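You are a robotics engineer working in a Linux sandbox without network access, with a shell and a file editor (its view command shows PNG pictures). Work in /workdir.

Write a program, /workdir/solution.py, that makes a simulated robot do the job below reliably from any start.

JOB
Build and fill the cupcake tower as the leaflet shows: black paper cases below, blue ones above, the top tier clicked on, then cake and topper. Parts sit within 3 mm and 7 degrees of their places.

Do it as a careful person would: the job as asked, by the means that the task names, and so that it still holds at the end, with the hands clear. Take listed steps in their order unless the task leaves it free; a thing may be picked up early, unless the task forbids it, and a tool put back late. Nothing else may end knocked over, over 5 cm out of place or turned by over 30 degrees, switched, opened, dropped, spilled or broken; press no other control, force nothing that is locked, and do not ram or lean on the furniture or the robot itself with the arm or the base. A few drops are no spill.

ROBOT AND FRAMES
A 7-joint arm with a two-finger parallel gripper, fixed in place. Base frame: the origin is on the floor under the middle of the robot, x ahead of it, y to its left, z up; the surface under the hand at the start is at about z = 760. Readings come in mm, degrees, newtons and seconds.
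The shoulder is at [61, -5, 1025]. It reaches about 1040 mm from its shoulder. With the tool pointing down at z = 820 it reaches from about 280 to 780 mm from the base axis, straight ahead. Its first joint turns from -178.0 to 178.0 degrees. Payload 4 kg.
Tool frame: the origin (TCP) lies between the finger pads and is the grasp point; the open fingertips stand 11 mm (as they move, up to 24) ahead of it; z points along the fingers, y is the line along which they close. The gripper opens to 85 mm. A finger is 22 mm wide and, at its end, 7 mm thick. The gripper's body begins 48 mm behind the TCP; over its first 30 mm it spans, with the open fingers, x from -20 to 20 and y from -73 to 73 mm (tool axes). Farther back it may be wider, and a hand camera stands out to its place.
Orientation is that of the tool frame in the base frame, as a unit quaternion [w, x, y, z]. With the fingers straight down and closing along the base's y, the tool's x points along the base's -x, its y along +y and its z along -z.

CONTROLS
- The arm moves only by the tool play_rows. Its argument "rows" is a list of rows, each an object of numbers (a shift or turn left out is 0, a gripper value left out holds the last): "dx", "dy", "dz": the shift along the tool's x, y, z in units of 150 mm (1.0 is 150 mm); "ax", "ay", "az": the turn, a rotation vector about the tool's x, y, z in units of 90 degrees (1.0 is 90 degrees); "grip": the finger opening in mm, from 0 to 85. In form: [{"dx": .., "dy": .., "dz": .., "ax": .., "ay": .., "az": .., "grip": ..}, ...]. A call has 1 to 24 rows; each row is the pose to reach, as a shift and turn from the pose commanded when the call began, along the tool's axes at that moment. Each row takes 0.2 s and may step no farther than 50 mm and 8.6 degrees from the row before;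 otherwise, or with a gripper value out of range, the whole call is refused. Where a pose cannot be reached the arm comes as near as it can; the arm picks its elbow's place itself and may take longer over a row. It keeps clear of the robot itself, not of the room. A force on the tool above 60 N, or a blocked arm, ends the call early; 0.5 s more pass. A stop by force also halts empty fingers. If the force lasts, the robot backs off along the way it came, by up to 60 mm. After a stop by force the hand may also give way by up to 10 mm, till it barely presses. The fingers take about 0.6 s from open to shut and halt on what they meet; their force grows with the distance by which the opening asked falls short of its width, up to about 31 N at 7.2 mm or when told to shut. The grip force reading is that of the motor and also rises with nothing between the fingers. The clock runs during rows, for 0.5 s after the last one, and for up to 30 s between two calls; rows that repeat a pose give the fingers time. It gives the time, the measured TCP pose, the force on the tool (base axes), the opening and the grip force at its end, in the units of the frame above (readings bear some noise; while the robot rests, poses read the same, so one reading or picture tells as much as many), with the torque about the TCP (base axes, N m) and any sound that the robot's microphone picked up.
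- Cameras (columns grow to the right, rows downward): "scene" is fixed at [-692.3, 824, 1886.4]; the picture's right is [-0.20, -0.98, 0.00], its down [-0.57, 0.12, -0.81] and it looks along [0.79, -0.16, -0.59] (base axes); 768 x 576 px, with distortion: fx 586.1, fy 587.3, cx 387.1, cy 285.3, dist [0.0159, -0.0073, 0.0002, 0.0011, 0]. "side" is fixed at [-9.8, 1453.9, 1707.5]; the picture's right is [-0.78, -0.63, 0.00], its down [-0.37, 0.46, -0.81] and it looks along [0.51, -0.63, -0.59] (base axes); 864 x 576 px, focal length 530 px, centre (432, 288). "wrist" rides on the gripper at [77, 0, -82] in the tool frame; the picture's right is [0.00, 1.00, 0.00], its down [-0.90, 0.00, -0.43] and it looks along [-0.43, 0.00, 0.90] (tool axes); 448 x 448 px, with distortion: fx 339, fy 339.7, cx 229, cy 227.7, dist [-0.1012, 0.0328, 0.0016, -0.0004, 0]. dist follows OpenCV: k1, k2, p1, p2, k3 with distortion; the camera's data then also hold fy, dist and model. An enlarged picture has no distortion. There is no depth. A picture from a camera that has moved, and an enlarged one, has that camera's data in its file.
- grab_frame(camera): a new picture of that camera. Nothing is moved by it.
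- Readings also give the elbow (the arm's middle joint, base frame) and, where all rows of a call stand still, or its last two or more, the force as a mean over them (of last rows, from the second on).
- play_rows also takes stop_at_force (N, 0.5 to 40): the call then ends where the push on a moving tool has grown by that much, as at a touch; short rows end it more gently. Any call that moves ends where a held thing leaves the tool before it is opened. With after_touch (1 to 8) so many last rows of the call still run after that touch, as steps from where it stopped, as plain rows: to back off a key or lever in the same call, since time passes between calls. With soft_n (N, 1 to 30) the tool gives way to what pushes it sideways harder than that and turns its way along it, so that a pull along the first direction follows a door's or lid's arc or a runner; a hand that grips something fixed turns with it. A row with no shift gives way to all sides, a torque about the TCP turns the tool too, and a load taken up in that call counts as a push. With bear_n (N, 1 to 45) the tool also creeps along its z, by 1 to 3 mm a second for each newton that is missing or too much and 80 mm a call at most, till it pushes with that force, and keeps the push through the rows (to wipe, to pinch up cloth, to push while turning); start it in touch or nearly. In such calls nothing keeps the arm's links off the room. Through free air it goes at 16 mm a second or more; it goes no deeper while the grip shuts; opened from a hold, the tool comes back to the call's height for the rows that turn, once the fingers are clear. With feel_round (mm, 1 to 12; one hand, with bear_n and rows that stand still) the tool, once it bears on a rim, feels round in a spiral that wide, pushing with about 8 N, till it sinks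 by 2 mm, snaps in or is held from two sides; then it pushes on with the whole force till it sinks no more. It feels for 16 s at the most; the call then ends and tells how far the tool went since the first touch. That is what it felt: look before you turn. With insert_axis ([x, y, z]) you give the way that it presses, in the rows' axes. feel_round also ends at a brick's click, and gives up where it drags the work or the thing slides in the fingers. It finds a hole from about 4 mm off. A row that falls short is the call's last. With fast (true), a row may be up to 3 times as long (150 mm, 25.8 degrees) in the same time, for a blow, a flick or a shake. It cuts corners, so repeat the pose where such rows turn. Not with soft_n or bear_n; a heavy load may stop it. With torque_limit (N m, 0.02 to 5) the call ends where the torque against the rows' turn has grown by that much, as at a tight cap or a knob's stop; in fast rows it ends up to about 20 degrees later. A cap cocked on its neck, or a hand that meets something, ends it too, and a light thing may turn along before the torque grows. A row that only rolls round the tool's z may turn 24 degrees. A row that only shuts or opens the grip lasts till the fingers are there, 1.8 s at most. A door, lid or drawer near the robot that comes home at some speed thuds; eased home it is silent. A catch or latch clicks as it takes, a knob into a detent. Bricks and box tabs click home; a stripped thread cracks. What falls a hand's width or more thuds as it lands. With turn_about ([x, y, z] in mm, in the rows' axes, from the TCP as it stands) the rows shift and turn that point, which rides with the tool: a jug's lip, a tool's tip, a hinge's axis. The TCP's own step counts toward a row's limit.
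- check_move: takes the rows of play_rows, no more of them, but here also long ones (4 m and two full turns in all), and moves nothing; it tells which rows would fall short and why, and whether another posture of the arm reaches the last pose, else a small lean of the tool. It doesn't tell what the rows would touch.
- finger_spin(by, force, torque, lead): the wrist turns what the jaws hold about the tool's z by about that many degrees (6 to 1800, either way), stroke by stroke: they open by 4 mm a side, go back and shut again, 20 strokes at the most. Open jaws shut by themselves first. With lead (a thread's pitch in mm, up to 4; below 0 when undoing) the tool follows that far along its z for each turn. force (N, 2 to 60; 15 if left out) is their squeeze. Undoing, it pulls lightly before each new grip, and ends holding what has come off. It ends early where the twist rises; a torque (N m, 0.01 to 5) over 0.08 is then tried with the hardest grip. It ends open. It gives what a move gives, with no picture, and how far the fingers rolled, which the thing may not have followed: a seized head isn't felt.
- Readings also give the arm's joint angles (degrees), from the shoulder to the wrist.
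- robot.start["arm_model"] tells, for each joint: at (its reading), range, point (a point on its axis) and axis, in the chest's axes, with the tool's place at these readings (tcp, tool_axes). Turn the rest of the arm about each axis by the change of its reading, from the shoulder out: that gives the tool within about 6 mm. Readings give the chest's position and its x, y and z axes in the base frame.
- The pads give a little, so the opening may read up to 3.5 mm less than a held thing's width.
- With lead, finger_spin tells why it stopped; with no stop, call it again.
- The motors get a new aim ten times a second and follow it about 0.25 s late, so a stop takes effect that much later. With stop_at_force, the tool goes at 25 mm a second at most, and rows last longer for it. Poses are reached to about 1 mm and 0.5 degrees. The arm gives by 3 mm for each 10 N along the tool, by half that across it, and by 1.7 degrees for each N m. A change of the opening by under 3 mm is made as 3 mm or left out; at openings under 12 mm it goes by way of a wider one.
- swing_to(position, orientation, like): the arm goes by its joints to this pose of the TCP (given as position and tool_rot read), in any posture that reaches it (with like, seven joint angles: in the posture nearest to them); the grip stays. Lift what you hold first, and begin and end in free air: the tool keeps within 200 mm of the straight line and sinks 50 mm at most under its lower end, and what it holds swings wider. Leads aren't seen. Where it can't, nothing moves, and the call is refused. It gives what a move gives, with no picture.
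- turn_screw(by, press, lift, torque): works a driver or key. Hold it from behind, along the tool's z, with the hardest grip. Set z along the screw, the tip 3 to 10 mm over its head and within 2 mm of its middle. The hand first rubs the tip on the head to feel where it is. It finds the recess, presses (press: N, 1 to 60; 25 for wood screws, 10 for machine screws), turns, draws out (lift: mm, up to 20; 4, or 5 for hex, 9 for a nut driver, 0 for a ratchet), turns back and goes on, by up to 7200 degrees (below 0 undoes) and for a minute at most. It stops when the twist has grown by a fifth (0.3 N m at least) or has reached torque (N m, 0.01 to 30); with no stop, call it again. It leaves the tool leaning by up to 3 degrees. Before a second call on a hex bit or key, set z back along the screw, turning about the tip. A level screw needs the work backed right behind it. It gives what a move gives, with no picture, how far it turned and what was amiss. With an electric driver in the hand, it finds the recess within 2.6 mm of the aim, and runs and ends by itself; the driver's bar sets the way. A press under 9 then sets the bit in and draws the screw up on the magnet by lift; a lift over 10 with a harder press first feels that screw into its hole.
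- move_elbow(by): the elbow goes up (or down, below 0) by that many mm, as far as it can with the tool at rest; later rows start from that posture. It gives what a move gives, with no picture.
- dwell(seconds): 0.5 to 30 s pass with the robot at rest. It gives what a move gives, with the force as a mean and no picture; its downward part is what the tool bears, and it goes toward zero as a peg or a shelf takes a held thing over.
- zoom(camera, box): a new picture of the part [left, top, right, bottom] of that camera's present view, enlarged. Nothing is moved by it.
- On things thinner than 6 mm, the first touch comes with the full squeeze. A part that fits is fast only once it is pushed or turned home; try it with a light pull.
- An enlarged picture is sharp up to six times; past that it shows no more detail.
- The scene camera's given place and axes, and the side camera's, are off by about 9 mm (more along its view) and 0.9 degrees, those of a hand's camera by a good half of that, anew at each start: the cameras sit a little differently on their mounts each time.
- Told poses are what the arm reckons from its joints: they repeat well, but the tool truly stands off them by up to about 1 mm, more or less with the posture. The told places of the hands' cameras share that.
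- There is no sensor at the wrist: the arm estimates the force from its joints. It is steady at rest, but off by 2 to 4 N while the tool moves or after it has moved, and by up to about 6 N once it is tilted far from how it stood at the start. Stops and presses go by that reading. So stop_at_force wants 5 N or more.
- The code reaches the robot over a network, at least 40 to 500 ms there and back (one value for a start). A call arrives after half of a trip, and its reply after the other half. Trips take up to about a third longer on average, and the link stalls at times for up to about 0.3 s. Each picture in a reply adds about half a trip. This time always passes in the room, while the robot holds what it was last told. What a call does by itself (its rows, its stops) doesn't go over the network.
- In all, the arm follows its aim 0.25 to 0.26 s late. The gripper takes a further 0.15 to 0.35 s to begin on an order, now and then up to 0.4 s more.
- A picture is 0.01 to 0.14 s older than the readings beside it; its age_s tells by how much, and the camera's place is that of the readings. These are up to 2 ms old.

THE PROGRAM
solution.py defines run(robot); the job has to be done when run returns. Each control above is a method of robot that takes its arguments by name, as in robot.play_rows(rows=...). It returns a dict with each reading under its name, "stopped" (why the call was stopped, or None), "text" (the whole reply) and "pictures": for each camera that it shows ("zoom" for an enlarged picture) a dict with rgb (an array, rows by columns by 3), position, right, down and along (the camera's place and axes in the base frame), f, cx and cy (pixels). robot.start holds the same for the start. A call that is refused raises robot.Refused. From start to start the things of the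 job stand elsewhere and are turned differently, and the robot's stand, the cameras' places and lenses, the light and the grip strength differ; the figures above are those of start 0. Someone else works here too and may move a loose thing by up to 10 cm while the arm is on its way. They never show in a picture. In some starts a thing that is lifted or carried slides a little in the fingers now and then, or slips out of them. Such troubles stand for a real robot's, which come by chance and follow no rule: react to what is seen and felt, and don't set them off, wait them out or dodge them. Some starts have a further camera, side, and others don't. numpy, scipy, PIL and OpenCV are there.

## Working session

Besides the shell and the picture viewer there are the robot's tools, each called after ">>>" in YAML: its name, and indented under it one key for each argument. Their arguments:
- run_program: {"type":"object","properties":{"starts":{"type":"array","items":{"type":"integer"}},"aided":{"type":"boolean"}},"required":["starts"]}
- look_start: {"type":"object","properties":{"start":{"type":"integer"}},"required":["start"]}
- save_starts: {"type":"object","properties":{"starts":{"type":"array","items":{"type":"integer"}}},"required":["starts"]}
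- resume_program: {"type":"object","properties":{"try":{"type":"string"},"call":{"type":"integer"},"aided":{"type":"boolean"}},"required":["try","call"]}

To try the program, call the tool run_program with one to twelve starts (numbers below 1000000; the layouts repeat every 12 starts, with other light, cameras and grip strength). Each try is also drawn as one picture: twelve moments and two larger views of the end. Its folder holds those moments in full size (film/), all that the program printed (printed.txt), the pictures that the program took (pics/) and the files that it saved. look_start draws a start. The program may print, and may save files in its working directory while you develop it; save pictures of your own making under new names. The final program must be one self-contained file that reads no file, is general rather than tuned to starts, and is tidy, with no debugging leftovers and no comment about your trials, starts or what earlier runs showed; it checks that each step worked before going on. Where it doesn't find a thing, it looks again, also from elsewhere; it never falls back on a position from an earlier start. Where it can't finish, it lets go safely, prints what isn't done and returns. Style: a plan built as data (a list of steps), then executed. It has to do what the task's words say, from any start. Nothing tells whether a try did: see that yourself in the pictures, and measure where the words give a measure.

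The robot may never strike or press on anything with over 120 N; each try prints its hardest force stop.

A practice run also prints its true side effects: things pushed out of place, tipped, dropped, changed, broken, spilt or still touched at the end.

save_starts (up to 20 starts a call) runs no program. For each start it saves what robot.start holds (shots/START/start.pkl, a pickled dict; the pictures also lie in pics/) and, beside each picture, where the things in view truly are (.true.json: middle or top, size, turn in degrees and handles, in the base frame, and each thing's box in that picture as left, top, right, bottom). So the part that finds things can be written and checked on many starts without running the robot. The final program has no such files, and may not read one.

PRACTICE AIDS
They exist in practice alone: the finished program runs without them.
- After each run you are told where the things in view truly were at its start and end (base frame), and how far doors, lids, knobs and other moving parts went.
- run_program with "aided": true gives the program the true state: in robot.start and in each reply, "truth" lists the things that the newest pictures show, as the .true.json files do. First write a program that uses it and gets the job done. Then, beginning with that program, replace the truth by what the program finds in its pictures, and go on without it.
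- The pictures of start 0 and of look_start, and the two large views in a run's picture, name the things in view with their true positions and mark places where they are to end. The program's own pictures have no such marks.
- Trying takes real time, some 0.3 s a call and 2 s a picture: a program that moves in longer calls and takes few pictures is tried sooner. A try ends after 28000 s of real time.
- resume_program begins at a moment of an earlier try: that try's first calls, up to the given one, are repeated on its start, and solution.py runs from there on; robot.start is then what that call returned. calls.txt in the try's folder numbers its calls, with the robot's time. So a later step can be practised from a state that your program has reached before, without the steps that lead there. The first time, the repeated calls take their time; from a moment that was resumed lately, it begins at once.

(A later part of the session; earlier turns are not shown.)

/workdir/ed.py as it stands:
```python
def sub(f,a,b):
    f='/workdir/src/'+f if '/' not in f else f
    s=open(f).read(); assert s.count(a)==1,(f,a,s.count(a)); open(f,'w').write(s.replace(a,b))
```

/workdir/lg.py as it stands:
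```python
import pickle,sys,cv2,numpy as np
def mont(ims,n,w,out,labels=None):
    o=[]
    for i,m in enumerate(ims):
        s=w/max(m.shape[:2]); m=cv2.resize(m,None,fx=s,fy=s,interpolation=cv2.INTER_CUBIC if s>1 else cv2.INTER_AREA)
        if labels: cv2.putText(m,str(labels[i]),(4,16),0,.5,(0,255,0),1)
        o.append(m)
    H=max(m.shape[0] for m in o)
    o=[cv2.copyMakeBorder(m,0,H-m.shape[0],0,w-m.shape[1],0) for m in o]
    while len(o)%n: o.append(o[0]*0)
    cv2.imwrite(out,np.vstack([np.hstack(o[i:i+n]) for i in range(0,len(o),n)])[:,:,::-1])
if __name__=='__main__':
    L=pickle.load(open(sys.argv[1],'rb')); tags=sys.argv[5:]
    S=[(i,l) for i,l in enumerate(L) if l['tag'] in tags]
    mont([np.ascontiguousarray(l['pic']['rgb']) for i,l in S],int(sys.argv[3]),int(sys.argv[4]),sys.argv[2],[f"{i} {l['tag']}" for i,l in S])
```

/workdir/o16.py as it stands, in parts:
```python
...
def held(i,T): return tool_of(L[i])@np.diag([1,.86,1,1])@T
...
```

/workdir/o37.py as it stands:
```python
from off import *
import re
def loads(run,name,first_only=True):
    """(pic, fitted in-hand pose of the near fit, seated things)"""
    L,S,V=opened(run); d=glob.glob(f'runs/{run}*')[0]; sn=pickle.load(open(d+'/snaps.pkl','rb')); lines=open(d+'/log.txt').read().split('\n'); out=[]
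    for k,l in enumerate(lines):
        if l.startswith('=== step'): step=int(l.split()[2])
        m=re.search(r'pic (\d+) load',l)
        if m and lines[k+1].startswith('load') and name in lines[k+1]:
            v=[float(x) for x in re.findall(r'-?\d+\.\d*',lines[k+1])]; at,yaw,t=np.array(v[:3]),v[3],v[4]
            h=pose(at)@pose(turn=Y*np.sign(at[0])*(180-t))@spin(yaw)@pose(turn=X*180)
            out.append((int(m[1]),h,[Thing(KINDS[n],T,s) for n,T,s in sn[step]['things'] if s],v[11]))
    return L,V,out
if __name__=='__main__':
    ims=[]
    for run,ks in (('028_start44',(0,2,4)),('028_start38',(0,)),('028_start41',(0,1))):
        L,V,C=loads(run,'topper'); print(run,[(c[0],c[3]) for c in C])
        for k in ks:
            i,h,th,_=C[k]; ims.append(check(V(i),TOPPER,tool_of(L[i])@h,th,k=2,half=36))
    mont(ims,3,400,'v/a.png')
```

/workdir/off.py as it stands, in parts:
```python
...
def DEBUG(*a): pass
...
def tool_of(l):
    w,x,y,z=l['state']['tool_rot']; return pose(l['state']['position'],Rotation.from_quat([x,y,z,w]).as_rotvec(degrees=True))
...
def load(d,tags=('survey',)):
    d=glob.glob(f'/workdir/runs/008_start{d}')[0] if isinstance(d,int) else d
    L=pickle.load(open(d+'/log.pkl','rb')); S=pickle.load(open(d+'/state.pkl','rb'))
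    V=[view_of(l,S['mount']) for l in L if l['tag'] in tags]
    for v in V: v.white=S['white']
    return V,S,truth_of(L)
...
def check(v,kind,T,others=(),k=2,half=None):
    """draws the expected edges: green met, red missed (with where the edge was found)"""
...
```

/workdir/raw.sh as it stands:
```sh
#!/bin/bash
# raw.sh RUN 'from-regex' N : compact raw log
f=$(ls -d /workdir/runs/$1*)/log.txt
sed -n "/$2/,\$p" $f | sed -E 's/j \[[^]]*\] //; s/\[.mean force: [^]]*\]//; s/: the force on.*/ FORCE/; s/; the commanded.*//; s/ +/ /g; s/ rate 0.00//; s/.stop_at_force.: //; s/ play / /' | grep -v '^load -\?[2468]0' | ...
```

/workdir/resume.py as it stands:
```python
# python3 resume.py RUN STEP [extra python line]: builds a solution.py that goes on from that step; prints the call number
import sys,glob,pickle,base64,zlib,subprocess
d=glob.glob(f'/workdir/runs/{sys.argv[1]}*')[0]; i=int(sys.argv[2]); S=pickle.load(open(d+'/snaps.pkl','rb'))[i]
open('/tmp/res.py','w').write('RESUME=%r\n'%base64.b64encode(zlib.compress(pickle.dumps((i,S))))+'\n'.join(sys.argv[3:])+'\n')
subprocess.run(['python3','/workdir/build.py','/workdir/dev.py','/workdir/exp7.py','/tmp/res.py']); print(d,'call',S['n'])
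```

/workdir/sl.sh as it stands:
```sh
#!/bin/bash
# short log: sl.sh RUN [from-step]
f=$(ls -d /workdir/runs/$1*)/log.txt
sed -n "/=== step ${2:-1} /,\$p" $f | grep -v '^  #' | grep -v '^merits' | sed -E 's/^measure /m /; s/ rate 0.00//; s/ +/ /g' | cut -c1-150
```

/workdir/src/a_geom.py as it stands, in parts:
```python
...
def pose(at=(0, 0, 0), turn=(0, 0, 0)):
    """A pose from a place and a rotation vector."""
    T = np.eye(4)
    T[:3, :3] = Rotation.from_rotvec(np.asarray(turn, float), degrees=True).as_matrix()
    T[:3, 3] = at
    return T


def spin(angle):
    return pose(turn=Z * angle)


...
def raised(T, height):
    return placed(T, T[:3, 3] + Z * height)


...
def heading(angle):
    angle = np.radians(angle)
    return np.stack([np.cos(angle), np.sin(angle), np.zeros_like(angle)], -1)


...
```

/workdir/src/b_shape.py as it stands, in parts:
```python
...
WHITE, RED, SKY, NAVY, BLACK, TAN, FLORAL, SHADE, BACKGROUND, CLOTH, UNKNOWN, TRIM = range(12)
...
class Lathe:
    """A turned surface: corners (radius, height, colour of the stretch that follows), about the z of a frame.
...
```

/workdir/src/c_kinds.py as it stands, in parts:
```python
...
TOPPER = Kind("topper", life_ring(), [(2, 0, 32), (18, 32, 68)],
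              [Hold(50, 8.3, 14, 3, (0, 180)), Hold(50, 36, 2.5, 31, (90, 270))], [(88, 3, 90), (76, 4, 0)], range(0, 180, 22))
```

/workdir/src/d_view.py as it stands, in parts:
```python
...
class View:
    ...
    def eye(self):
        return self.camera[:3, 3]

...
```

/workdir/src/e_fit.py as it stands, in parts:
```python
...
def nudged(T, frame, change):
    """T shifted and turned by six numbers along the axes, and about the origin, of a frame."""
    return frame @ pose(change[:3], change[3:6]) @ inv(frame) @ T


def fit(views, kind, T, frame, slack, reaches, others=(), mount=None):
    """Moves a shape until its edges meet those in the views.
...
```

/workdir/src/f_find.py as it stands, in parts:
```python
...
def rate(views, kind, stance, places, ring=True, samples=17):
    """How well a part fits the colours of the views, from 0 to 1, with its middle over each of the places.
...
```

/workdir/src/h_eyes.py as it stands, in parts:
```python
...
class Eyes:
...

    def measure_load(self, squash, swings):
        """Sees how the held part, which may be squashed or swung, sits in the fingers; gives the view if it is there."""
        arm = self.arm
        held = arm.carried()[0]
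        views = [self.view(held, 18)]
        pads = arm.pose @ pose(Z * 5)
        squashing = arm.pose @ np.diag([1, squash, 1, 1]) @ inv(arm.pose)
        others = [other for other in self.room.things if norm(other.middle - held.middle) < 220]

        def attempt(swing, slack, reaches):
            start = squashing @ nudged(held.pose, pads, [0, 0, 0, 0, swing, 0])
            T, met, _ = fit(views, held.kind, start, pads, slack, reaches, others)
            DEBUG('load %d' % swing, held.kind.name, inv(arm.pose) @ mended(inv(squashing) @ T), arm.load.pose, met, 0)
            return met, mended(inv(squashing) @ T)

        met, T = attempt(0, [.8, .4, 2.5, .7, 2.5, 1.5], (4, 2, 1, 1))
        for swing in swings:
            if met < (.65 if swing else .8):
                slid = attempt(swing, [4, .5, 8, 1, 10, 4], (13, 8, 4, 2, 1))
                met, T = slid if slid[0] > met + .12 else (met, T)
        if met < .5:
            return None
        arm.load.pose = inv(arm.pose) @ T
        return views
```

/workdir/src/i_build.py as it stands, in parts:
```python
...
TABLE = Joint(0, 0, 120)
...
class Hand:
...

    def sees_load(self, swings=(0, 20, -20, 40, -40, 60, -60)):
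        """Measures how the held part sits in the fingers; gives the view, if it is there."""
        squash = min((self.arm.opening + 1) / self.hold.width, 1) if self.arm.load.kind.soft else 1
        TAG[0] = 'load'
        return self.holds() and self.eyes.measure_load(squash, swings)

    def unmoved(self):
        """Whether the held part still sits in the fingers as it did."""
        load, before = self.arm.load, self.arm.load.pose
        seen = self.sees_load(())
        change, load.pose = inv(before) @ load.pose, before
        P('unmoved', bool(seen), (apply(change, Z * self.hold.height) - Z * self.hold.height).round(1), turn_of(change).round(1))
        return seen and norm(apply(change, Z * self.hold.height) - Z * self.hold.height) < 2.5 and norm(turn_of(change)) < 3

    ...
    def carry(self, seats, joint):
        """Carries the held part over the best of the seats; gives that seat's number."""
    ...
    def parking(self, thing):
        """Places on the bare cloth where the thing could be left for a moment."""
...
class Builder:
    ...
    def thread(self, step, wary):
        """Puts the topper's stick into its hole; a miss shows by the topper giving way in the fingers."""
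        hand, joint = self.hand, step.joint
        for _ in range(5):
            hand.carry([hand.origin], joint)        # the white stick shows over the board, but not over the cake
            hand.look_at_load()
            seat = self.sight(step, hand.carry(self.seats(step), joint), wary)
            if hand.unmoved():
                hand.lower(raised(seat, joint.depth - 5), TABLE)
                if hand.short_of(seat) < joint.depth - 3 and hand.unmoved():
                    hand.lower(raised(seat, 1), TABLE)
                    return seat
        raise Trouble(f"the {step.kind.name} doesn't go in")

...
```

View /workdir/v/a.png

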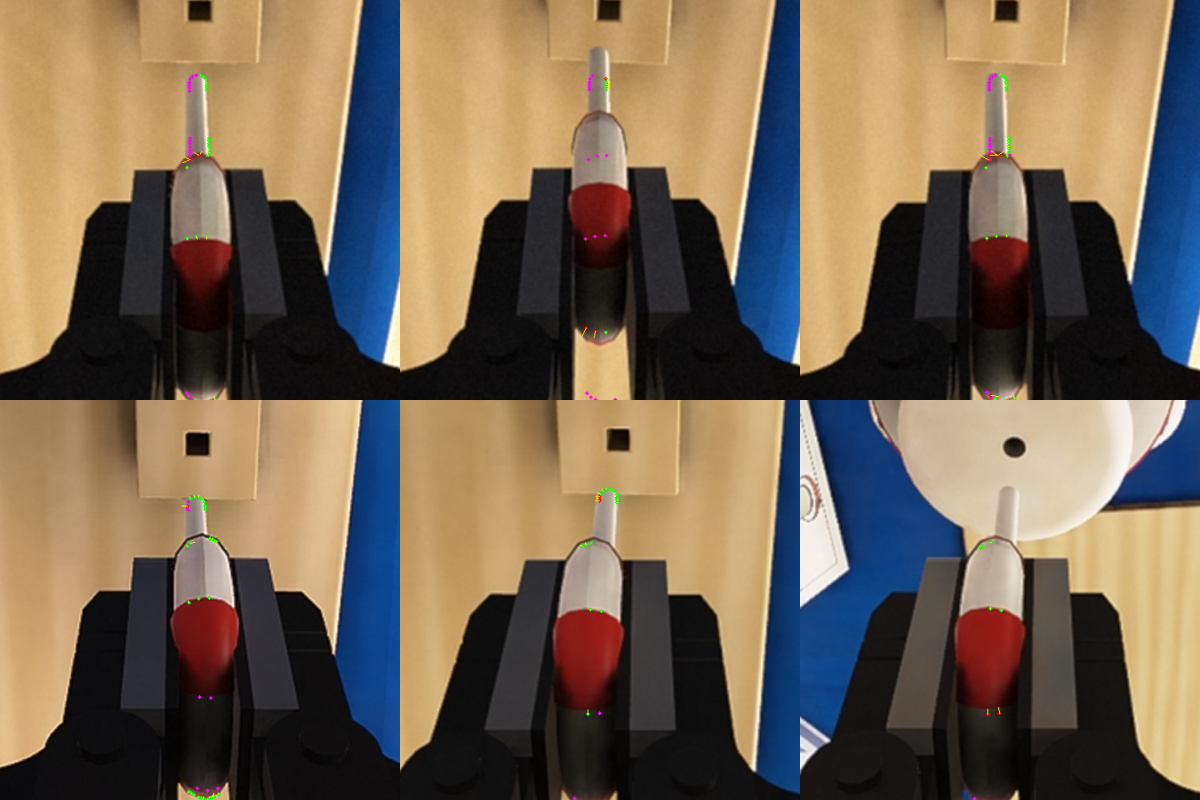

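```bash
cd /workdir && cp -r src src_bak3 && python3 - <<'E'
from ed import sub
sub('h_eyes.py','''    def measure_load(self, squash, swings):
        """Sees how the held part, which may be squashed or swung, sits in the fingers; gives the view if it is there."""''','''    def measure_load(self, squash, search):
        """Sees how the held part, which may be squashed, sits in the fingers; gives the view if it is there.

        search: it may also have slid or swung a long way.
        """''')
sub('h_eyes.py','''        def attempt(swing, slack, reaches):
            start = squashing @ nudged(held.pose, pads, [0, 0, 0, 0, swing, 0])''','''        def attempt(slide, swing, slack, reaches):
            start = squashing @ nudged(held.pose, pads, [0, 0, slide, 0, swing, 0])''')
sub('h_eyes.py',"DEBUG('load %d' % swing,","DEBUG('load %d' % (swing + slide),")
sub('h_eyes.py','''        met, T = attempt(0, [.8, .4, 2.5, .7, 2.5, 1.5], (4, 2, 1, 1))
        for swing in swings:
            if met < (.65 if swing else .8):
                slid = attempt(swing, [4, .5, 8, 1, 10, 4], (13, 8, 4, 2, 1))
                met, T = slid if slid[0] > met + .12 else (met, T)
        if met < .5:
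            return None
''','''        met, T = attempt(0, 0, [.8, .4, 2.5, .7, 2.5, 1.5], (4, 2, 1, 1))
        near, far = ([1.5, .4, 4, .7, 4, 1.5], (6, 4, 2, 1, 1)), ([4, .5, 8, 1, 10, 4], (13, 8, 4, 2, 1))
        others_tried = [(.8, 0, 0, far), (.65, 7, 0, near), (.65, 14, 0, near)]
        others_tried += [(.6, 0, swing, far) for swing in (20, -20, 40, -40, 60, -60)]
        for enough, slide, swing, scope in others_tried * search:
            if met < enough:
                moved = attempt(slide, swing, *scope)
                met, T = moved if moved[0] > max(met + .12, .6 * bool(swing)) else (met, T)
        if met < (.45 if search else .33):
            return None
''')
sub('i_build.py','def sees_load(self, swings=(0, 20, -20, 40, -40, 60, -60)):','def sees_load(self, search=True):')
sub('i_build.py','self.eyes.measure_load(squash, swings)','self.eyes.measure_load(squash, search)')
sub('i_build.py','seen = self.sees_load(())','seen = self.sees_load(search=False)')
sub('i_build.py','''        for _ in range(5):
            hand.carry([hand.origin], joint)        # the white stick shows over the board, but not over the cake
''','''        over_cloth = [spot @ spin(yaw) for spot in hand.parking(self.arm.load) for yaw in range(0, 360, 15)]
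        for _ in range(5):
            hand.carry(over_cloth or [hand.origin], TABLE)      # the white stick doesn't show over the cake
''')
E
sed -i 's/others_tried/mishaps/g' src/h_eyes.py; python3 resume.py 028_start44 16
```

```text
/workdir/runs/028_start44 call 479
```

>>> resume_program:
  try: "028_start44"
  call: 479
  aided: true

```text
start 44: the program ran to its end; ended at 1653 s after 312 calls; force stops 0; side effects: none; picture: runs/029_start44/film.png
truly, at the start (base frame, mm): bottom tier middle [444.0, 476.0, 784.0], turned -47.0 degrees; mini chocolate cupcake middle [192.0, 785.0, 793.0], turned -80.0 degrees; mini chocolate cupcake middle [300.0, 678.0, 793.0], turned -43.0 degrees; mini chocolate cupcake middle [184.0, 667.0, 793.0], turned -110.0 degrees; mini chocolate cupcake middle [298.0, 557.0, 793.0], turned 45.0 degrees; mini chocolate cupcake middle [65.0, 687.0, 793.0], turned 47.0 degrees; mini chocolate cupcake middle [140.0, 564.0, 793.0], turned -72.0 degrees; mini vanilla cupcake middle [246.0, 731.0, 793.0], turned -68.0 degrees; mini vanilla cupcake middle [138.0, 731.0, 793.0], turned -31.0 degrees; mini vanilla cupcake middle [246.0, 624.0, 793.0], turned -64.0 degrees; mini vanilla cupcake middle [246.0, 516.0, 793.0], turned -27.0 degrees; red banded pillar middle [566.0, 144.0, 806.0], turned -87.0 degrees; blue banded pillar middle [757.0, 61.0, 776.0], turned -134.0 degrees; middle tier middle [599.0, 295.0, 787.0], turned -45.0 degrees; little iced cake middle [648.0, 155.0, 791.0], turned 134.0 degrees; life ring topper middle [650.0, 83.0, 804.0], turned -45.0 degrees
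truly, at the end (base frame, mm): bottom tier middle [444.0, 476.0, 784.0], turned -47.0 degrees; mini chocolate cupcake middle [421.0, 404.0, 807.0], turned -47.0 degrees; mini chocolate cupcake middle [371.0, 460.0, 807.0], turned -48.0 degrees; mini chocolate cupcake middle [393.0, 532.0, 807.0], turned -47.0 degrees; mini chocolate cupcake middle [496.0, 421.0, 807.0], turned -47.0 degrees; mini chocolate cupcake middle [519.0, 493.0, 807.0], turned -48.0 degrees; mini chocolate cupcake middle [468.0, 549.0, 807.0], turned -47.0 degrees; mini vanilla cupcake middle [497.0, 476.0, 887.0], turned -48.0 degrees; mini vanilla cupcake middle [445.0, 425.0, 887.0], turned -49.0 degrees; mini vanilla cupcake middle [394.0, 477.0, 887.0], turned -47.0 degrees; mini vanilla cupcake middle [446.0, 529.0, 887.0], turned -47.0 degrees; red banded pillar middle [445.0, 476.0, 833.0], turned -47.0 degrees; blue banded pillar middle [446.0, 476.0, 917.0], turned -46.0 degrees; middle tier middle [445.0, 476.0, 876.0], turned -46.0 degrees; little iced cake middle [446.0, 476.0, 986.0], turned 131.0 degrees; life ring topper middle [678.0, 10.0, 764.0], turned 53.0 degrees
FAILED 16 the topper can't be reached
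```

```bash
cd /workdir && ./raw.sh 029 '=== step 16' 70
```

```text
=== step 16 topper call 479
merits [31.8]
 #480 14 949.3 [572.9, 140.1, 948.1] F [0.2, 0.3, -0.6] o 66.7 0.0 
 #481 pic 0 [170, 169, 288, 287]
 #482 22 954.6 [581.4, 76.5, 948.6] F [-0.2, -1.6, 0.6] o 66.7 0.1 
 #483 22 959.7 [590.5, 13.0, 948.3] F [0.0, 0.3, -0.9] o 66.7 0.0 
 #484 3 960.9 [591.7, 4.7, 948.7] F [-1.7, 0.4, -0.2] o 66.7 0.1 
 #485 pic 1 [170, 168, 286, 284]
measure topper [651.4 82.2 769. ] y134.9 t3.0 d [-1.3 -0.6 -0.7] [-1. 0.4 -1.8] met 0.78 rate 0.97
 #486 4 g=28.3 963.7 [591.6, 4.3, 948.6] F [-2.1, 0.4, 0.0] o 28.7 0.1 ']
 #487 move 0 {'by': 200} 964.9 [591.6, 4.3, 948.7] F [-1.4, 0.5, -0.2] o 28.7 0.0 ['out of reach, approached as far as t
 #488 16 968.7 [654.9, 71.9, 903.4] F [-0.8, -0.2, 0.0] o 28.7 0.0 
 #489 pic 2 hover [149, 125, 311, 287]
measure topper [651.2 83. 769.1] y135.2 t3.0 d [-0.2 0.9 0. ] [ 0.3 -0. 0.3] met 0.92 rate 0.99
 #490 2 970.2 [652.7, 74.9, 882.6] F [0.2, 0.4, -1.2] o 28.7 0.0 
 #491 5 {7} 973.0 [649.4, 80.9, 828.7] F [-1.4, 0.8, -0.8] o 28.7 0.1 
 #492 4 g=3.0 975.1 [649.7, 81.0, 829.0] F [-1.3, 1.2, -1.1] o 8.1 22.4 ']
 #493 5 976.7 [648.5, 80.8, 857.4] F [-1.6, 0.2, 0.4] o 8.1 22.4 
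 #494 3 978.1 [647.5, 80.3, 909.4] F [-1.1, -0.7, 1.2] o 8.1 22.4 
 #495 5 979.7 [699.2, 12.2, 908.3] F [-1.8, 0.5, 0.3] o 8.1 22.4 
 #496 4 981.2 [699.4, 12.7, 843.7] F [-0.3, -0.5, 0.1] o 8.1 22.2 
 #497 pic 3 load [96, 140, 366, 410]
load 0 topper [ 9. -0.2 59.6] y-179.8 t169.2 d [0.9 0. 0.2] [-0.1 0.9 -0.1] met 0.55
load 0 topper [ 9. -0.2 59.8] y179.3 t169.1 d [0.9 0. 0.4] [-0.2 1. -0.9] met 0.58
load 7 topper [ 6.7 -0.1 64.6] y-179.5 t171.1 d [-1.4 0.1 5.2] [ 0. -1. 0.3] met 0.43
load 14 topper [ 7.6 -0.2 72.6] y-179.6 t170.4 d [-0.5 -0.1 13.2] [ 0.1 -0.3 0.2] met 0.15
 #498 13 985.2 [651.0, 13.5, 1091.5] F [1.0, -0.8, -1.3] o 8.1 23.0 
 #499 22 990.3 [479.3, 403.4, 1093.4] F [-1.3, 0.1, 0.3] o 8.1 22.6 
 #500 4 991.7 [448.2, 474.6, 1092.8] F [-0.3, 0.1, -0.3] o 8.1 22.0 
 #501 pic 4 base [0, 0, 448, 448]
measure cake [445.8 475.6 962.7] y-2.6 t0.1 d [-0. -0.3 -0.1] [ 0.1 -0.1 0. ] met 0.90 rate 0.98
 #502 pic 5 load [96, 139, 366, 409]
load 0 topper [ 9. -0.2 60. ] y-179.9 t169.3 d [-0. -0. 0.4] [ 0. -0.1 -0. ] met 0.00
unmoved False [ 0. 0. -0.] [-0. 0. -0.]
 #503 22 997.7 [618.8, 85.6, 1091.6] F [-2.1, 0.3, -0.2] o 8.1 22.2 
 #504 4 999.3 [650.0, 14.8, 1091.1] F [-0.9, 0.6, 1.2] o 8.1 22.4 
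 #505 13 1002.7 [699.6, 12.8, 843.2] F [-0.3, 0.6, 0.0] o 8.1 22.3 
 #506 pic 6 load [96, 139, 366, 409]
load 0 topper [ 9.5 -0.1 60.1] y-179.9 t168.8 d [0.5 0. 0.5] [-0. 0.4 -0. ] met 0.35
load 0 topper [ 9.3 -0.4 60.8] y178.5 t170.9 d [ 0.2 -0.2 1.2] [-0.1 -1.7 -1.6] met 0.82
 #507 13 1006.5 [649.2, 14.8, 1092.4] F [0.0, 0.3, -0.5] o 8.1 22.2 
 #508 22 1011.5 [477.6, 404.9, 1094.2] F [-1.3, 0.6, 0.1] o 8.1 22.1 
 #509 4 1013.0 [446.3, 475.1, 1094.0] F [-0.5, -0.2, -0.5] o 8.1 22.0 
 #510 pic 7 base [0, 0, 448, 448]
measure cake [445.9 475.5 962.7] y-2.6 t0.1 d [ 0.1 -0.1 0. ] [ 0. -0. -0.] met 0.85 rate 0.97
 #511 pic 8 load [97, 136, 365, 404]
load 0 topper [ 9.3 -0.4 61.3] y178.5 t170.9 d [ 0. -0. 0.4] [ 0. -0. -0.] met 0.00
unmoved False [ 0. -0. 0.] [0. 0. 0.]
 #512 22 1019.4 [621.8, 85.8, 1093.3] F [-1.2, -0.7, -0.2] o 8.1 22.6 
 #513 4 1020.9 [653.6, 15.7, 1092.9] F [-1.0, -0.5, 1.0] o 8.1 22.4 
 #514 13 1024.2 [698.8, 13.8, 846.1] F [-0.5, -2.0, 1.3] o 8.1 22.1 
 #515 pic 9 load [97, 136, 365, 404]
load 0 topper [11.3 -0.2 61.1] y178.6 t169.0 d [2. 0.2 0.3] [-0.1 1.9 0.1] met 0.45
load 0 topper [ 9.5 0. 65.4] y179.8 t172.2 d [0.2 0.4 4.5] [-0. -1.3 1.3] met 0.84
TROUBLE the topper can't be brought to its place
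 #516 pic 10 load [100, 132, 362, 394]
load 0 topper [ 9.5 0. 65.7] y179.8 t172.1 d [ 0.1 -0. 0.3] [-0. 0. -0.] met 0.90
 #517 4 1026.4 [698.2, 13.3, 915.0] F [-0.8, 0.2, -1.4] o 8.1 22.1 
 #518 5 1028.1 [647.5, 82.4, 915.1] F [0.3, 0.0, 0.6] o 8.1 22.0 
 #519 3 1029.3 [646.8, 82.6, 860.0] F [-1.5, 2.2, -0.3] o 8.1 21.8 
 #520 2 {8} 1030.8 [647.4, 82.9, 853.6] F [-1.8, 0.6, 1.8] o 8.1 22.0 stopped in row 2 FORCE
 #521 2 {8} 1032.0 [647.2, 83.4, 853.7] F [-1.8, 0.2, 1.8] o 8.1 22.0 stopped in row 2 FORCE
 #522 2 {6} 1033.1 [647.5, 82.9, 853.6] F [-2.0, 0.8, 1.6] o 8.1 21.9 stopped in row 2 FORCE
short 18.321116929629284
 #523 4 g=20.3 1035.0 [647.5, 83.0, 853.7] F [-1.5, 1.1, 0.7] o 20.0 0.0 ']
 #524 7 1037.0 [651.0, 74.4, 928.6] F [0.8, 0.6, -0.6] o 20.0 0.0 
 #525 14 1041.5 [480.0, 387.4, 1179.6] F [-1.1, 1.4, -0.1] o 20.0 0.1 
 #526 4 g=85.0 1044.0 [481.5, 387.1, 1179.6] F [-1.3, 0.9, -0.3] o 85.3 0.0 ']
 #527 pic 11 recover [0, 0, 448, 448]
 #528 22 1050.7 [412.1, 442.7, 1180.0] F [-1.2, 0.2, -0.6] o 85.3 0.1 
```

```bash
cd /workdir && cat off.py | head -50; cat > o40.py <<'E'
from o37 import *
import sys
L,V,C=loads(sys.argv[1],'topper'); print([(c[0],c[3]) for c in C])
mont([check(V(i),TOPPER,tool_of(L[i])@h,th,k=2,half=36) for i,h,th,_ in C[:6]],3,400,'v/a.png')
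E
python3 o40.py 029; python3 o38.py 029 | head -12
```

```text
import glob,os
exec(''.join(open(f).read() for f in sorted(glob.glob('/workdir/'+os.environ.get('SRC','src')+'/*.py'))))
import pickle,sys,time
TAG=['']
def P(*a): pass
def DEBUG(*a): pass
from lg import mont
NAMES={'bottom tier':BOTTOM,'middle tier':MIDDLE,'mini chocolate cupcake':CHOCOLATE,'mini vanilla cupcake':VANILLA,'red banded pillar':RED_PILLAR,'blue banded pillar':BLUE_PILLAR,'little iced cake':CAKE,'life ring topper':TOPPER}
def tool_of(l):
    w,x,y,z=l['state']['tool_rot']; return pose(l['state']['position'],Rotation.from_quat([x,y,z,w]).as_rotvec(degrees=True))
def view_of(l,mount=np.eye(4)):
    return View(l['pic'],mount,[apply(tool_of(l),c) for c in finger_corners(l['state']['opening'])])
def truth_of(L):
    T={}
    for l in L:
        for t in l['truth'] or []: T[(t['name'],tuple(np.round(np.array(t['centre'])/20)))]=t
    return list(T.values())
def draw(view,things,m=None):
    m=view.rgb.copy() if m is None else m
    for t in things:
        for p in outline(view,t.kind.lathes,t.pose,spacing=2)[1]: m[int(p[1]+.5),int(p[0]+.5)]=(0,255,0)
    return m
def load(d,tags=('survey',)):
    d=glob.glob(f'/workdir/runs/008_start{d}')[0] if isinstance(d,int) else d
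    L=pickle.load(open(d+'/log.pkl','rb')); S=pickle.load(open(d+'/state.pkl','rb'))
    V=[view_of(l,S['mount']) for l in L if l['tag'] in tags]
    for v in V: v.white=S['white']
    return V,S,truth_of(L)
ALL=[MIDDLE,TOP,CAKE,RED_PILLAR,BLUE_PILLAR,TOPPER]+[CHOCOLATE]*6+[VANILLA]*4
KINDS={k.name:k for k in ALL+[BOTTOM]}
def report(found,TT):
    o=[]
    for f in found:
        m=f.middle; k=f.kind; t=min(TT,key=lambda t:norm(m[:2]-t['centre'][:2])); d=norm(m[:2]-t['centre'][:2])
        if k is TOP: o.append('top z%.1f t%d'%(f.pose[2,3],tilt_of(f.pose)))
        elif k.beads is not None and t['tilt']<5 and abs(wrap(bearing(f.pose[:3,0])-t['yaw'],180))>8: o.append('yaw%d'%wrap(bearing(f.pose[:3,0])-t['yaw'],180))
        elif NAMES[t['name']] is not k or d>4 or abs(tilt_of(f.pose)-t['tilt'])>7 or t['tilt']>5: o.append('%s=%s d%d t%d/%d'%(k.name[-10:],t['name'][:8],d,tilt_of(f.pose),t['tilt']))
    return o,[k.name for k in Counter(ALL)-Counter(f.kind for f in found)]
def check(v,kind,T,others=(),k=2,half=None):
    """draws the expected edges: green met, red missed (with where the edge was found)"""
    m=cv2.resize(v.rgb,None,fx=k,fy=k,interpolation=cv2.INTER_CUBIC)
    pts,px,n,st,sc=outline(v,kind.lathes,T,others,max(.6,2.5*norm(T[:3,3]-v.eye)/v.f))
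    if len(pts):
        off,s=find_edges(v,px,n,st,sc,1.5); ok=(s>16)&(np.abs(off/sc)<.45+.6/sc)
        for p,nn,o,ss,g in zip(px,n,off,s,ok):
            a=tuple(int(x) for x in (p+.5)*k); b=tuple(int(x) for x in (p+o*nn+.5)*k)
            cv2.circle(m,a,2,(0,255,0) if g else (255,0,0) if ss>16 else (255,0,255),-1)
            if ss>16: cv2.line(m,a,b,(255,255,0),1)
    if kind.beads is not None:
        b,f,_,_,ok=match_beads(v,kind,T)
[(3, 0.55), (5, 0.0), (6, 0.35), (8, 0.0), (9, 0.45), (10, 0.9), (26, 0.6), (28, 0.29), (29, 0.36), (30, 0.69), (46, 0.57), (52, 0.37)]
runs/029_start44
 s 16 3 topper true-prior [ 0.8  0.6 -1.4] tilt 1 fits [(0.55, 0.9, 0.2), (0.58, 0.9, 0.4)] 10
 s 16 5 topper true-prior [0.8 0.1 2.5] tilt 1 fits [(0.0, -0.0, 0.4)] 1
 s 16 6 topper true-prior [0.2 0.2 2. ] tilt 1 fits [(0.35, 0.5, 0.5), (0.82, 0.2, 1.2)] 2
 s 16 8 topper true-prior [-0.4  0.7  4.5] tilt 1 fits [(0.0, 0.0, 0.4)] 1
 s 16 9 topper true-prior [-0.3  0.6  5.7] tilt 1 fits [(0.45, 2.0, 0.3), (0.84, 0.2, 4.5)] 2
 s 16 10 topper true-prior [-1.7 -0.6  1.3] tilt 1 fits [(0.9, 0.1, 0.3)] 1
 s 16 26 topper true-prior [ 0.6 -0.5 -0.7] tilt 2 fits [(0.6, 1.1, -0.3), (0.62, 1.8, -1.5)] 4
 s 16 28 topper true-prior [-0.8  0.6 -0.4] tilt 0 fits [(0.29, -0.1, -0.1)] 1
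 s 16 29 topper true-prior [0.8 1.1 4.4] tilt 2 fits [(0.36, 1.6, 0.8), (0.67, 0.0, 4.4)] 2
 s 16 46 topper true-prior [-13.4 -16.2  -4.2] tilt 92 fits [(0.57, 2.7, -2.6), (0.54, 4.1, -6.5)] 10
 s 16 52 topper true-prior [ -9.1 -15.2  -6.4] tilt 87 fits [(0.37, 3.5, -0.9), (0.61, 5.0, -2.1)] 4
```

View /workdir/v/a.png

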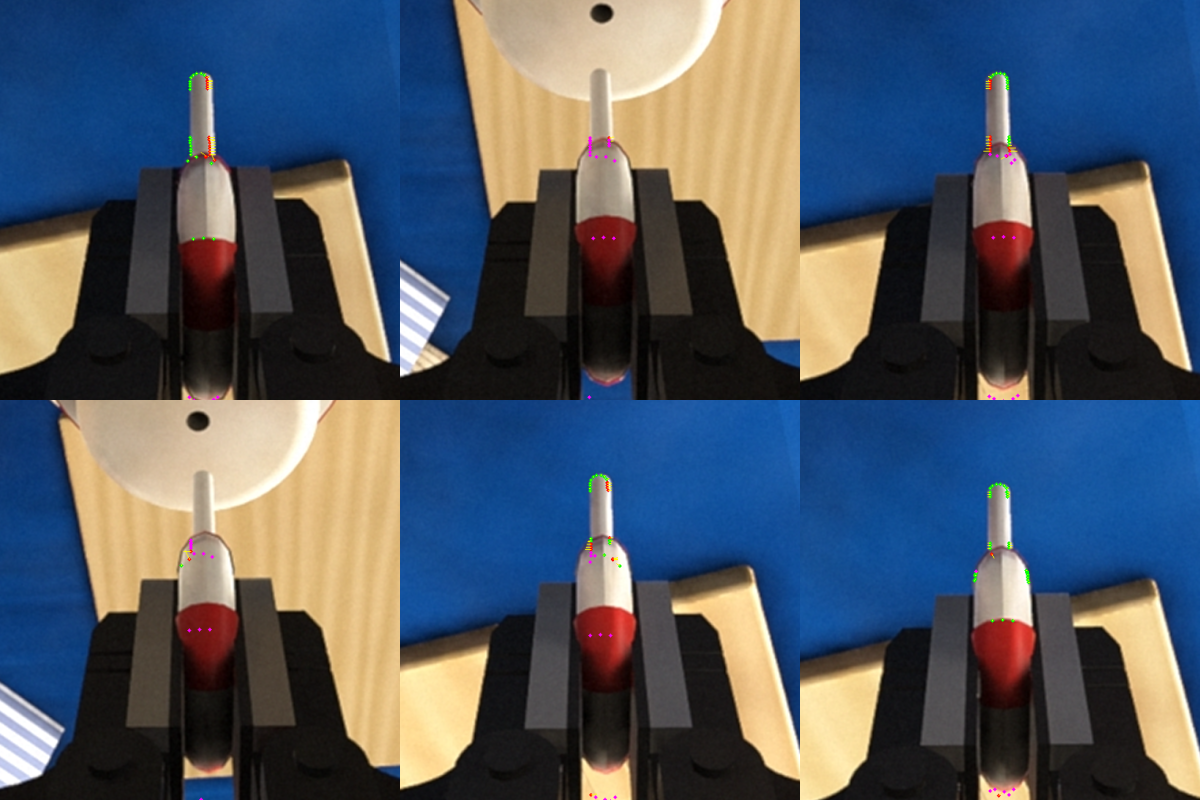

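```bash
cd /workdir && ./sl.sh 029 16 | grep -v '^load -\?\([2468]0\|7\|14\)' | sed -n '15,70p' | cut -c1-125
```

```text
load 0 topper [ 9.5 0. 65.4] y179.8 t172.2 d [0.2 0.4 4.5] [-0. -1.3 1.3] met 0.84
TROUBLE the topper can't be brought to its place
load 0 topper [ 9.5 0. 65.7] y179.8 t172.1 d [ 0.1 -0. 0.3] [-0. 0. -0.] met 0.90
short 18.321116929629284
m cake [446.4 475. 963.5] y-2.6 t0.1 d [ 0.5 -0.5 0.8] [-0. 0. -0.] met 0.92 rate 0.87
m topper [444. 473.7 987.6] y-50.4 t3.2 d [-2.4 -1.3 0.1] [-1.8 2.6 -2.8] met 0.20 rate 0.13
m topper [452.8 471.2 989.3] y-52.0 t7.5 d [ 6.5 -3.9 1.8] [-5.2 -5.5 -4.4] met 0.21 rate 0.14
m topper [650.1 83.3 769.8] y138.6 t6.5 d [-1.4 1.1 0.2] [0.7 1.6 0.7] met 0.73 rate 0.95
m topper [650. 83.8 769.6] y139.1 t6.8 d [-0. 0.6 -0.1] [0.4 0. 0.4] met 0.81 rate 0.95
load 0 topper [ 9.1 -0.5 59.4] y179.5 t169.1 d [ 1.1 -0.3 -0.3] [ 0.1 1.2 -0.3] met 0.60
load 0 topper [ 9.7 -0.3 58.3] y179.6 t169.3 d [ 1.8 -0.2 -1.5] [ 0.1 1. -0.2] met 0.62
m cake [446.1 475.6 963.2] y-2.6 t0.1 d [-0.3 0.6 -0.3] [0. 0. 0.] met 0.88 rate 0.92
load 0 topper [ 9. -0.1 59.3] y179.4 t169.2 d [-0.1 0.4 -0.1] [-0.2 -0.1 -0.1] met 0.29
unmoved False [ 0. -0. 0.] [ 0. 0. -0.]
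load 0 topper [10.6 -0.2 60.2] y179.7 t167.7 d [1.6 0.3 0.8] [-0.2 1.4 0.2] met 0.36
load 0 topper [ 9.1 -0.2 63.8] y179.1 t171.4 d [0. 0.3 4.4] [-0.1 -2.3 -0.4] met 0.67
TROUBLE the topper can't be brought to its place
load 0 topper [ 9.1 -0.2 63.3] y179.2 t171.4 d [ 0. -0. -0.5] [0. 0. 0.1] met 0.69
load 0 topper [ 9.3 -0.1 62.9] y179.4 t171.4 d [ 0.2 0.1 -1. ] [-0. -0. 0.3] met 0.86
short 18.46557125557365
m cake [446.3 475.1 963.7] y-2.6 t0.1 d [ 0.2 -0.5 0.6] [-0. -0. -0.] met 0.92 rate 0.87
m topper [443.9 473.5 988.2] y-50.9 t2.6 d [-2.4 -1.5 0.5] [-1.5 2.1 -3.3] met 0.19 rate 0.13
m topper [452. 477.1 991.6] y-47.0 t6.4 d [5.7 2. 3.8] [ 0.9 -6.4 0.8] met 0.21 rate 0.16
m topper [792.3 93.4 765.1] y-70.4 t88.5 d [ 0.6 0.2 -0.9] [4. 1.9 0.3] met 0.66 rate 0.92
m topper [792.5 93.6 765.6] y-70.8 t88.9 d [0.2 0.2 0.6] [-0.2 -0.5 -0.5] met 0.62 rate 0.94
load 0 topper [49.8 1. 31.5] y91.3 t99.5 d [ 2.7 1.1 -2.6] [-0.2 2.7 1.4] met 0.57
load 0 topper [51.2 1.5 27.7] y92.0 t97.0 d [ 4.1 1.7 -6.5] [-0.2 5.2 2.1] met 0.54
short -0.3445778317965278
m topper [718.1 43. 764. ] y-32.2 t77.0 d [3.2 0.2 1. ] [-0.3 -2.4 -1.5] met 0.10 rate 0.17
m topper [715.1 42.8 752.7] y-34.9 t69.2 d [ 0.2 0.1 -10.3] [-1.7 10.5 -3.1] met 0.09 rate 0.27
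m topper [714.4 43.2 763.3] y-30.8 t75.8 d [-0.5 0.4 0.3] [-0.5 -0.3 0. ] met 0.13 rate 0.17
m topper [713.7 42.2 762.1] y-29.7 t74.2 d [-1.2 -0.6 -0.9] [-2.4 -0.7 1.2] met 0.08 rate 0.16
m topper [714.6 40.8 763.3] y-30.8 t89.4 d [-0.3 -1.9 0.3] [ 9.8 -9.8 -0.4] met 0.68 rate 0.90
m topper [714.8 41.9 764.5] y-31.1 t89.3 d [0.2 1.1 1.2] [-0.1 0.1 -0.2] met 0.46 rate 0.94
TROUBLE the topper can't be brought to its place
load 0 topper [47.3 0.6 43.5] y91.2 t111.3 d [ 3.5 0.6 -0.9] [0. 3.8 1.3] met 0.37
load 0 topper [48.8 5. 42.3] y95.4 t113.1 d [ 5. 5.1 -2.1] [-0.9 2. 5.5] met 0.61
m cake [446.4 475.2 963.9] y-2.6 t0.2 d [0.1 0.1 0.1] [ 0. -0. -0.] met 0.96 rate 0.87
m topper [446.3 471.8 987.4] y-51.5 t3.8 d [-0. -3.4 -0.4] [-3.8 -0.5 -4. ] met 0.20 rate 0.13
m topper [453.6 466.2 988.8] y-51.9 t12.3 d [ 7.3 -9. 1. ] [-10.4 -6.5 -4.5] met 0.21 rate 0.14
m topper [719.9 39.5 764.1] y-36.6 t90.2 d [ 0.4 -0.5 -0.6] [-0.4 0.8 -1. ] met 0.61 rate 0.91
TROUBLE the topper can't be reached
m cake [446.5 474.9 963.5] y-2.6 t0.2 d [ 0.1 -0.3 -0.4] [0. 0. 0.] met 0.99 rate 0.87
m topper [442.9 473.2 987.9] y-50.2 t4.2 d [-3.6 -1.8 0.4] [-2.4 3.4 -2.5] met 0.21 rate 0.13
m topper [453.1 468.3 989.3] y-51.1 t10.3 d [ 6.6 -6.6 1.8] [-8.4 -6. -3.6] met 0.22 rate 0.14
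m topper [720. 39.6 763.7] y-36.7 t90.1 d [-0.3 0.2 -0.7] [ 0.4 -0.3 0.4] met 0.60 rate 0.90
TROUBLE the topper can't be reached
m cake [446.3 475.1 963.9] y-2.6 t0.1 d [-0.1 0.2 0.4] [-0. 0. -0.] met 0.96 rate 0.86
m topper [444.3 473.5 987.9] y-53.9 t2.8 d [-2. -1.6 0. ] [-2. 1.9 -6.3] met 0.22 rate 0.13
m topper [453.1 470.5 988.9] y-50.5 t7.9 d [ 6.8 -4.6 1. ] [-5.7 -5.4 -2.8] met 0.19 rate 0.14
m topper [720.1 39.5 763.7] y-36.7 t90.1 d [0.4 0.2 0.3] [ 2.1 0.2 -0.2] met 0.60 rate 0.90
TROUBLE the topper can't be reached
FAILED the topper can't be reached
```

```bash
cd /workdir && cat > o41.py <<'E'
from o37 import *
np.set_printoptions(suppress=True,linewidth=200,precision=1)
def ring(r):
    tube = [(13 + 5 * x, 4.05 * y, WHITE) for x, y, _ in heading(np.arange(10, 371, 20))]
    stick = [(0, 0, WHITE), (r, 0, WHITE), (r, 5, UNKNOWN), (r, 18, WHITE), (r, 33, WHITE)]
    return [Lathe(tube, pose(Z * 50, X * 90) @ spin(45), stripes=40), Lathe(stick)]
for run,pics in (('029',(3,5,6,8,9,10,26,28,29,30)),('028_start44',(130,147,220)),('028_start38',(131,133,134)),('028_start41',(108,110,111)),('027',(3,5,6))):
    L,V,C=loads(run,'topper')
    for i,h,th,m in C:
        if i not in pics: continue
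        tl=tool_of(L[i]); v=V(i); o=[]
        for r in (1.7,2.0):
            TOPPER.lathes=ring(r)
            T,met,_=fit([v],TOPPER,tl@h,tl@pose(Z*5),[.8, .4, 2.5, .7, 2.5, 1.5], (4, 2, 1, 1),th); o.append('%.2f'%met)
        s=np.arange(-4,14,.5); sc=rate([v],TOPPER,tl@h,-s[:,None]*Z,False,121)
        e=[fit([v],TOPPER,raised(tl@h,-z),np.eye(4),[0,0,1.5,0,0,0],(2,1,1),th)[:2] for z in (0,3,6,9)]
        print(run[-4:],i,*o,'rate %.1f %.2f (0: %.2f)'%(s[sc.argmax()],sc.max(),sc[8]),'|',*['%.1f:%.2f'%((tl@h-T)[2,3],m) for T,m in e])
E
python3 o41.py
```

```text
029 3 0.56 0.89 rate 1.0 0.72 (0: 0.71) | -0.1:0.69 3.3:0.42 6.0:0.31 9.0:0.17
029 5 0.00 0.00 rate 3.5 0.73 (0: 0.56) | 0.0:0.00 3.5:0.79 5.1:0.57 9.1:0.35
029 6 0.36 0.58 rate 2.0 0.72 (0: 0.59) | -0.3:0.61 2.9:0.65 6.1:0.37 9.0:0.26
029 8 0.00 0.00 rate 5.0 0.70 (0: 0.51) | 0.2:0.00 3.0:0.15 5.3:0.31 9.1:0.28
029 9 0.54 0.61 rate 5.5 0.68 (0: 0.51) | -0.3:0.57 3.0:0.49 5.7:0.52 8.8:0.37
029 10 0.92 0.88 rate 0.0 0.70 (0: 0.70) | -0.1:0.85 1.1:0.72 6.0:0.24 9.0:0.16
029 26 0.56 0.93 rate 0.5 0.74 (0: 0.72) | -0.1:0.67 2.8:0.41 6.1:0.24 8.9:0.13
029 28 0.38 0.50 rate 1.0 0.77 (0: 0.73) | 0.1:0.54 3.1:0.39 5.8:0.30 8.9:0.20
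029 29 0.34 0.51 rate 5.5 0.70 (0: 0.48) | -0.2:0.55 2.9:0.47 5.8:0.42 9.0:0.38
029 30 0.68 0.92 rate 0.5 0.70 (0: 0.70) | -0.2:1.00 2.7:0.50 5.9:0.25 9.0:0.14
rt44 130 0.51 0.51 rate -0.5 0.75 (0: 0.75) | -0.3:0.50 2.0:0.30 6.0:0.02 9.3:0.03
rt44 147 0.26 0.21 rate 11.0 0.70 (0: 0.30) | 0.0:0.24 3.2:0.00 6.2:0.20 9.1:0.26
rt44 220 0.53 0.73 rate 1.0 0.76 (0: 0.72) | 0.2:0.30 2.1:0.12 6.2:0.03 9.3:0.04
rt38 131 0.80 0.79 rate -0.5 0.64 (0: 0.64) | -0.0:0.76 0.4:0.70 5.6:0.00 9.0:0.00
rt38 133 0.65 0.65 rate -1.0 0.66 (0: 0.65) | 0.1:0.74 0.6:0.70 6.0:nan 9.0:nan
rt38 134 0.67 0.67 rate -1.0 0.65 (0: 0.65) | 0.0:0.71 1.5:0.26 6.0:nan 8.4:nan
rt41 108 0.72 0.81 rate -1.0 0.67 (0: 0.65) | -0.1:0.81 1.4:0.32 6.0:0.00 8.9:0.09
rt41 110 0.90 0.90 rate -1.0 0.68 (0: 0.67) | 0.1:0.89 2.3:0.00 6.0:nan 9.0:nan
rt41 111 0.71 0.71 rate -1.0 0.65 (0: 0.64) | 0.0:0.64 1.0:0.44 6.0:nan 9.0:nan
027 3 0.78 0.82 rate 0.5 0.65 (0: 0.64) | -0.0:0.74 0.3:0.72 5.8:0.07 9.0:0.12
027 5 0.64 0.58 rate 0.0 0.66 (0: 0.66) | -0.0:0.68 3.0:0.00 6.0:nan 9.0:nan
027 6 0.61 0.61 rate 0.0 0.67 (0: 0.67) | -0.1:0.68 3.0:0.00 6.0:nan 9.0:0.00
```

```bash
cd /workdir && grep -E '^  #(491|500|509) ' runs/029*/log.txt | cut -c1-150; cat fake.py | head -70; python3 - <<'E'
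import pickle
S=pickle.load(open('/workdir/runs/029_start44/snaps.pkl','rb'))[16]
print(S['start']['arm_model']['range'])
E
```

```text
  #491 play 5  {'stop_at_force': 7} 973.0 [649.4, 80.9, 828.7] j [11, 53, 15, 65, -21, 68, -37] F [-1.4, 0.8, -0.8] o 28.7 0.1  
  #500 play 4   991.7 [448.2, 474.6, 1092.8] j [49, 46, 14, 29, -21, 105, -92] F [-0.3, 0.1, -0.3] o 8.1 22.0  
  #509 play 4   1013.0 [446.3, 475.1, 1094.0] j [50, 46, 16, 29, -21, 106, -94] F [-0.5, -0.2, -0.5] o 8.1 22.0  
# offline planning test: a robot that follows rows exactly, eyes that always agree
from off import *
import off
class Fake:
    Refused=KeyError
    def __init__(s,start): s.start=start; s.n=0; s.rows=0; s.state=dict(start); s.arm=None
    def play_rows(s,rows,**kw):
        s.n+=1; s.rows+=len(rows); r=rows[-1]; a=s.arm
        Ts=[a.command@pose(np.array([r['dx'],r['dy'],r['dz']])*150,np.array([r['ax'],r['ay'],r['az']])*90) for r in rows]
        for A,B in zip([a.pose]+Ts,Ts): assert norm(A[:3,3]-B[:3,3])<50 and norm(turn_of(inv(A)@B))<8.6,(norm(turn_of(inv(A)@B)))
        sp,tw,be,ro=a.posture([a.pose]+Ts); ro=np.unwrap(ro,period=360); ro-=360*np.round((ro[0]-s.state['joint angles'][6])/360)
        x,y,z,w=Rotation.from_matrix(Ts[-1][:3,:3]).as_quat(); o=r.get('grip',s.state['opening'])
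        if 'grip' in r and s.b.hand.hold and o<s.b.hand.hold.width: o=s.b.hand.hold.width
        s.state=dict(position=Ts[-1][:3,3].tolist(),tool_rot=[w,x,y,z],opening=o,grip_force=5,stopped=None,text='click',**{'joint angles':[0,0,0,0,tw[-1],be[-1],ro[-1]]}); return s.state
    def __getattr__(s,k): return lambda **kw:s.state
def setup(st):
    S=pickle.load(open(f'runs/008_start{st}/found.pkl','rb')); start=pickle.load(open(f'shots/{st%12}/start.pkl','rb'))
    f=Fake(start); plan=make_plan(); b=Builder(f,plan); f.arm=b.arm; f.b=b
    b.room.table,b.room.cloth,b.room.level=S['table'],S['cloth'],S['table'][2,3]
    b.room.things=[Thing(KINDS[n],T) for n,T in S['things']]; plan[0].thing=b.room.things[0]; plan[0].thing.seated=True
    b.eyes.view=lambda *a,**k:type('V',(),dict(eye=(b.arm.pose@LENS)[:3,3])); b.eyes.measure=lambda *a,**k:True; b.hand.look_at_load=lambda *a:[]; b.hand.unmoved=lambda:True
    return f,plan,b
if __name__=='__main__':
  for st in map(int,sys.argv[1:]):
    f,plan,b=setup(st); t0=time.time(); o=[]
    pk=b.hand.pick
    def spy(thing,seats,joint):
        t=tilt_of(thing.pose); pk(thing,seats,joint); o.append(('[park t%d>%d]'%(t,tilt_of(seats[0])) if joint is TABLE else '[t%d]'%t if t>9 else '')+"%d"%(180-tilt_of(b.arm.load.pose))+("x" if thing.kind is TOPPER and b.hand.hold.width>20 else ""))
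    b.hand.pick=spy
    for step in plan[1:]:
        try: b.judge(step,b.put(step,True),1); assert step.thing
        except Trouble as e:
            o.append(str(e)); b.arm.load=None; t=Thing(step.kind,b.seats(step)[0],True); step.thing=t; b.room.things.append(t)
    print(st,f.n,f.rows,'%.0fs'%(time.time()-t0),' '.join(o),flush=True)
[[-175.0, 175.0], [-126.0, 126.0], [-175.0, 175.0], [2.0, 145.0], [-175.0, 175.0], [-117.0, 117.0], [-175.0, 175.0]]
```

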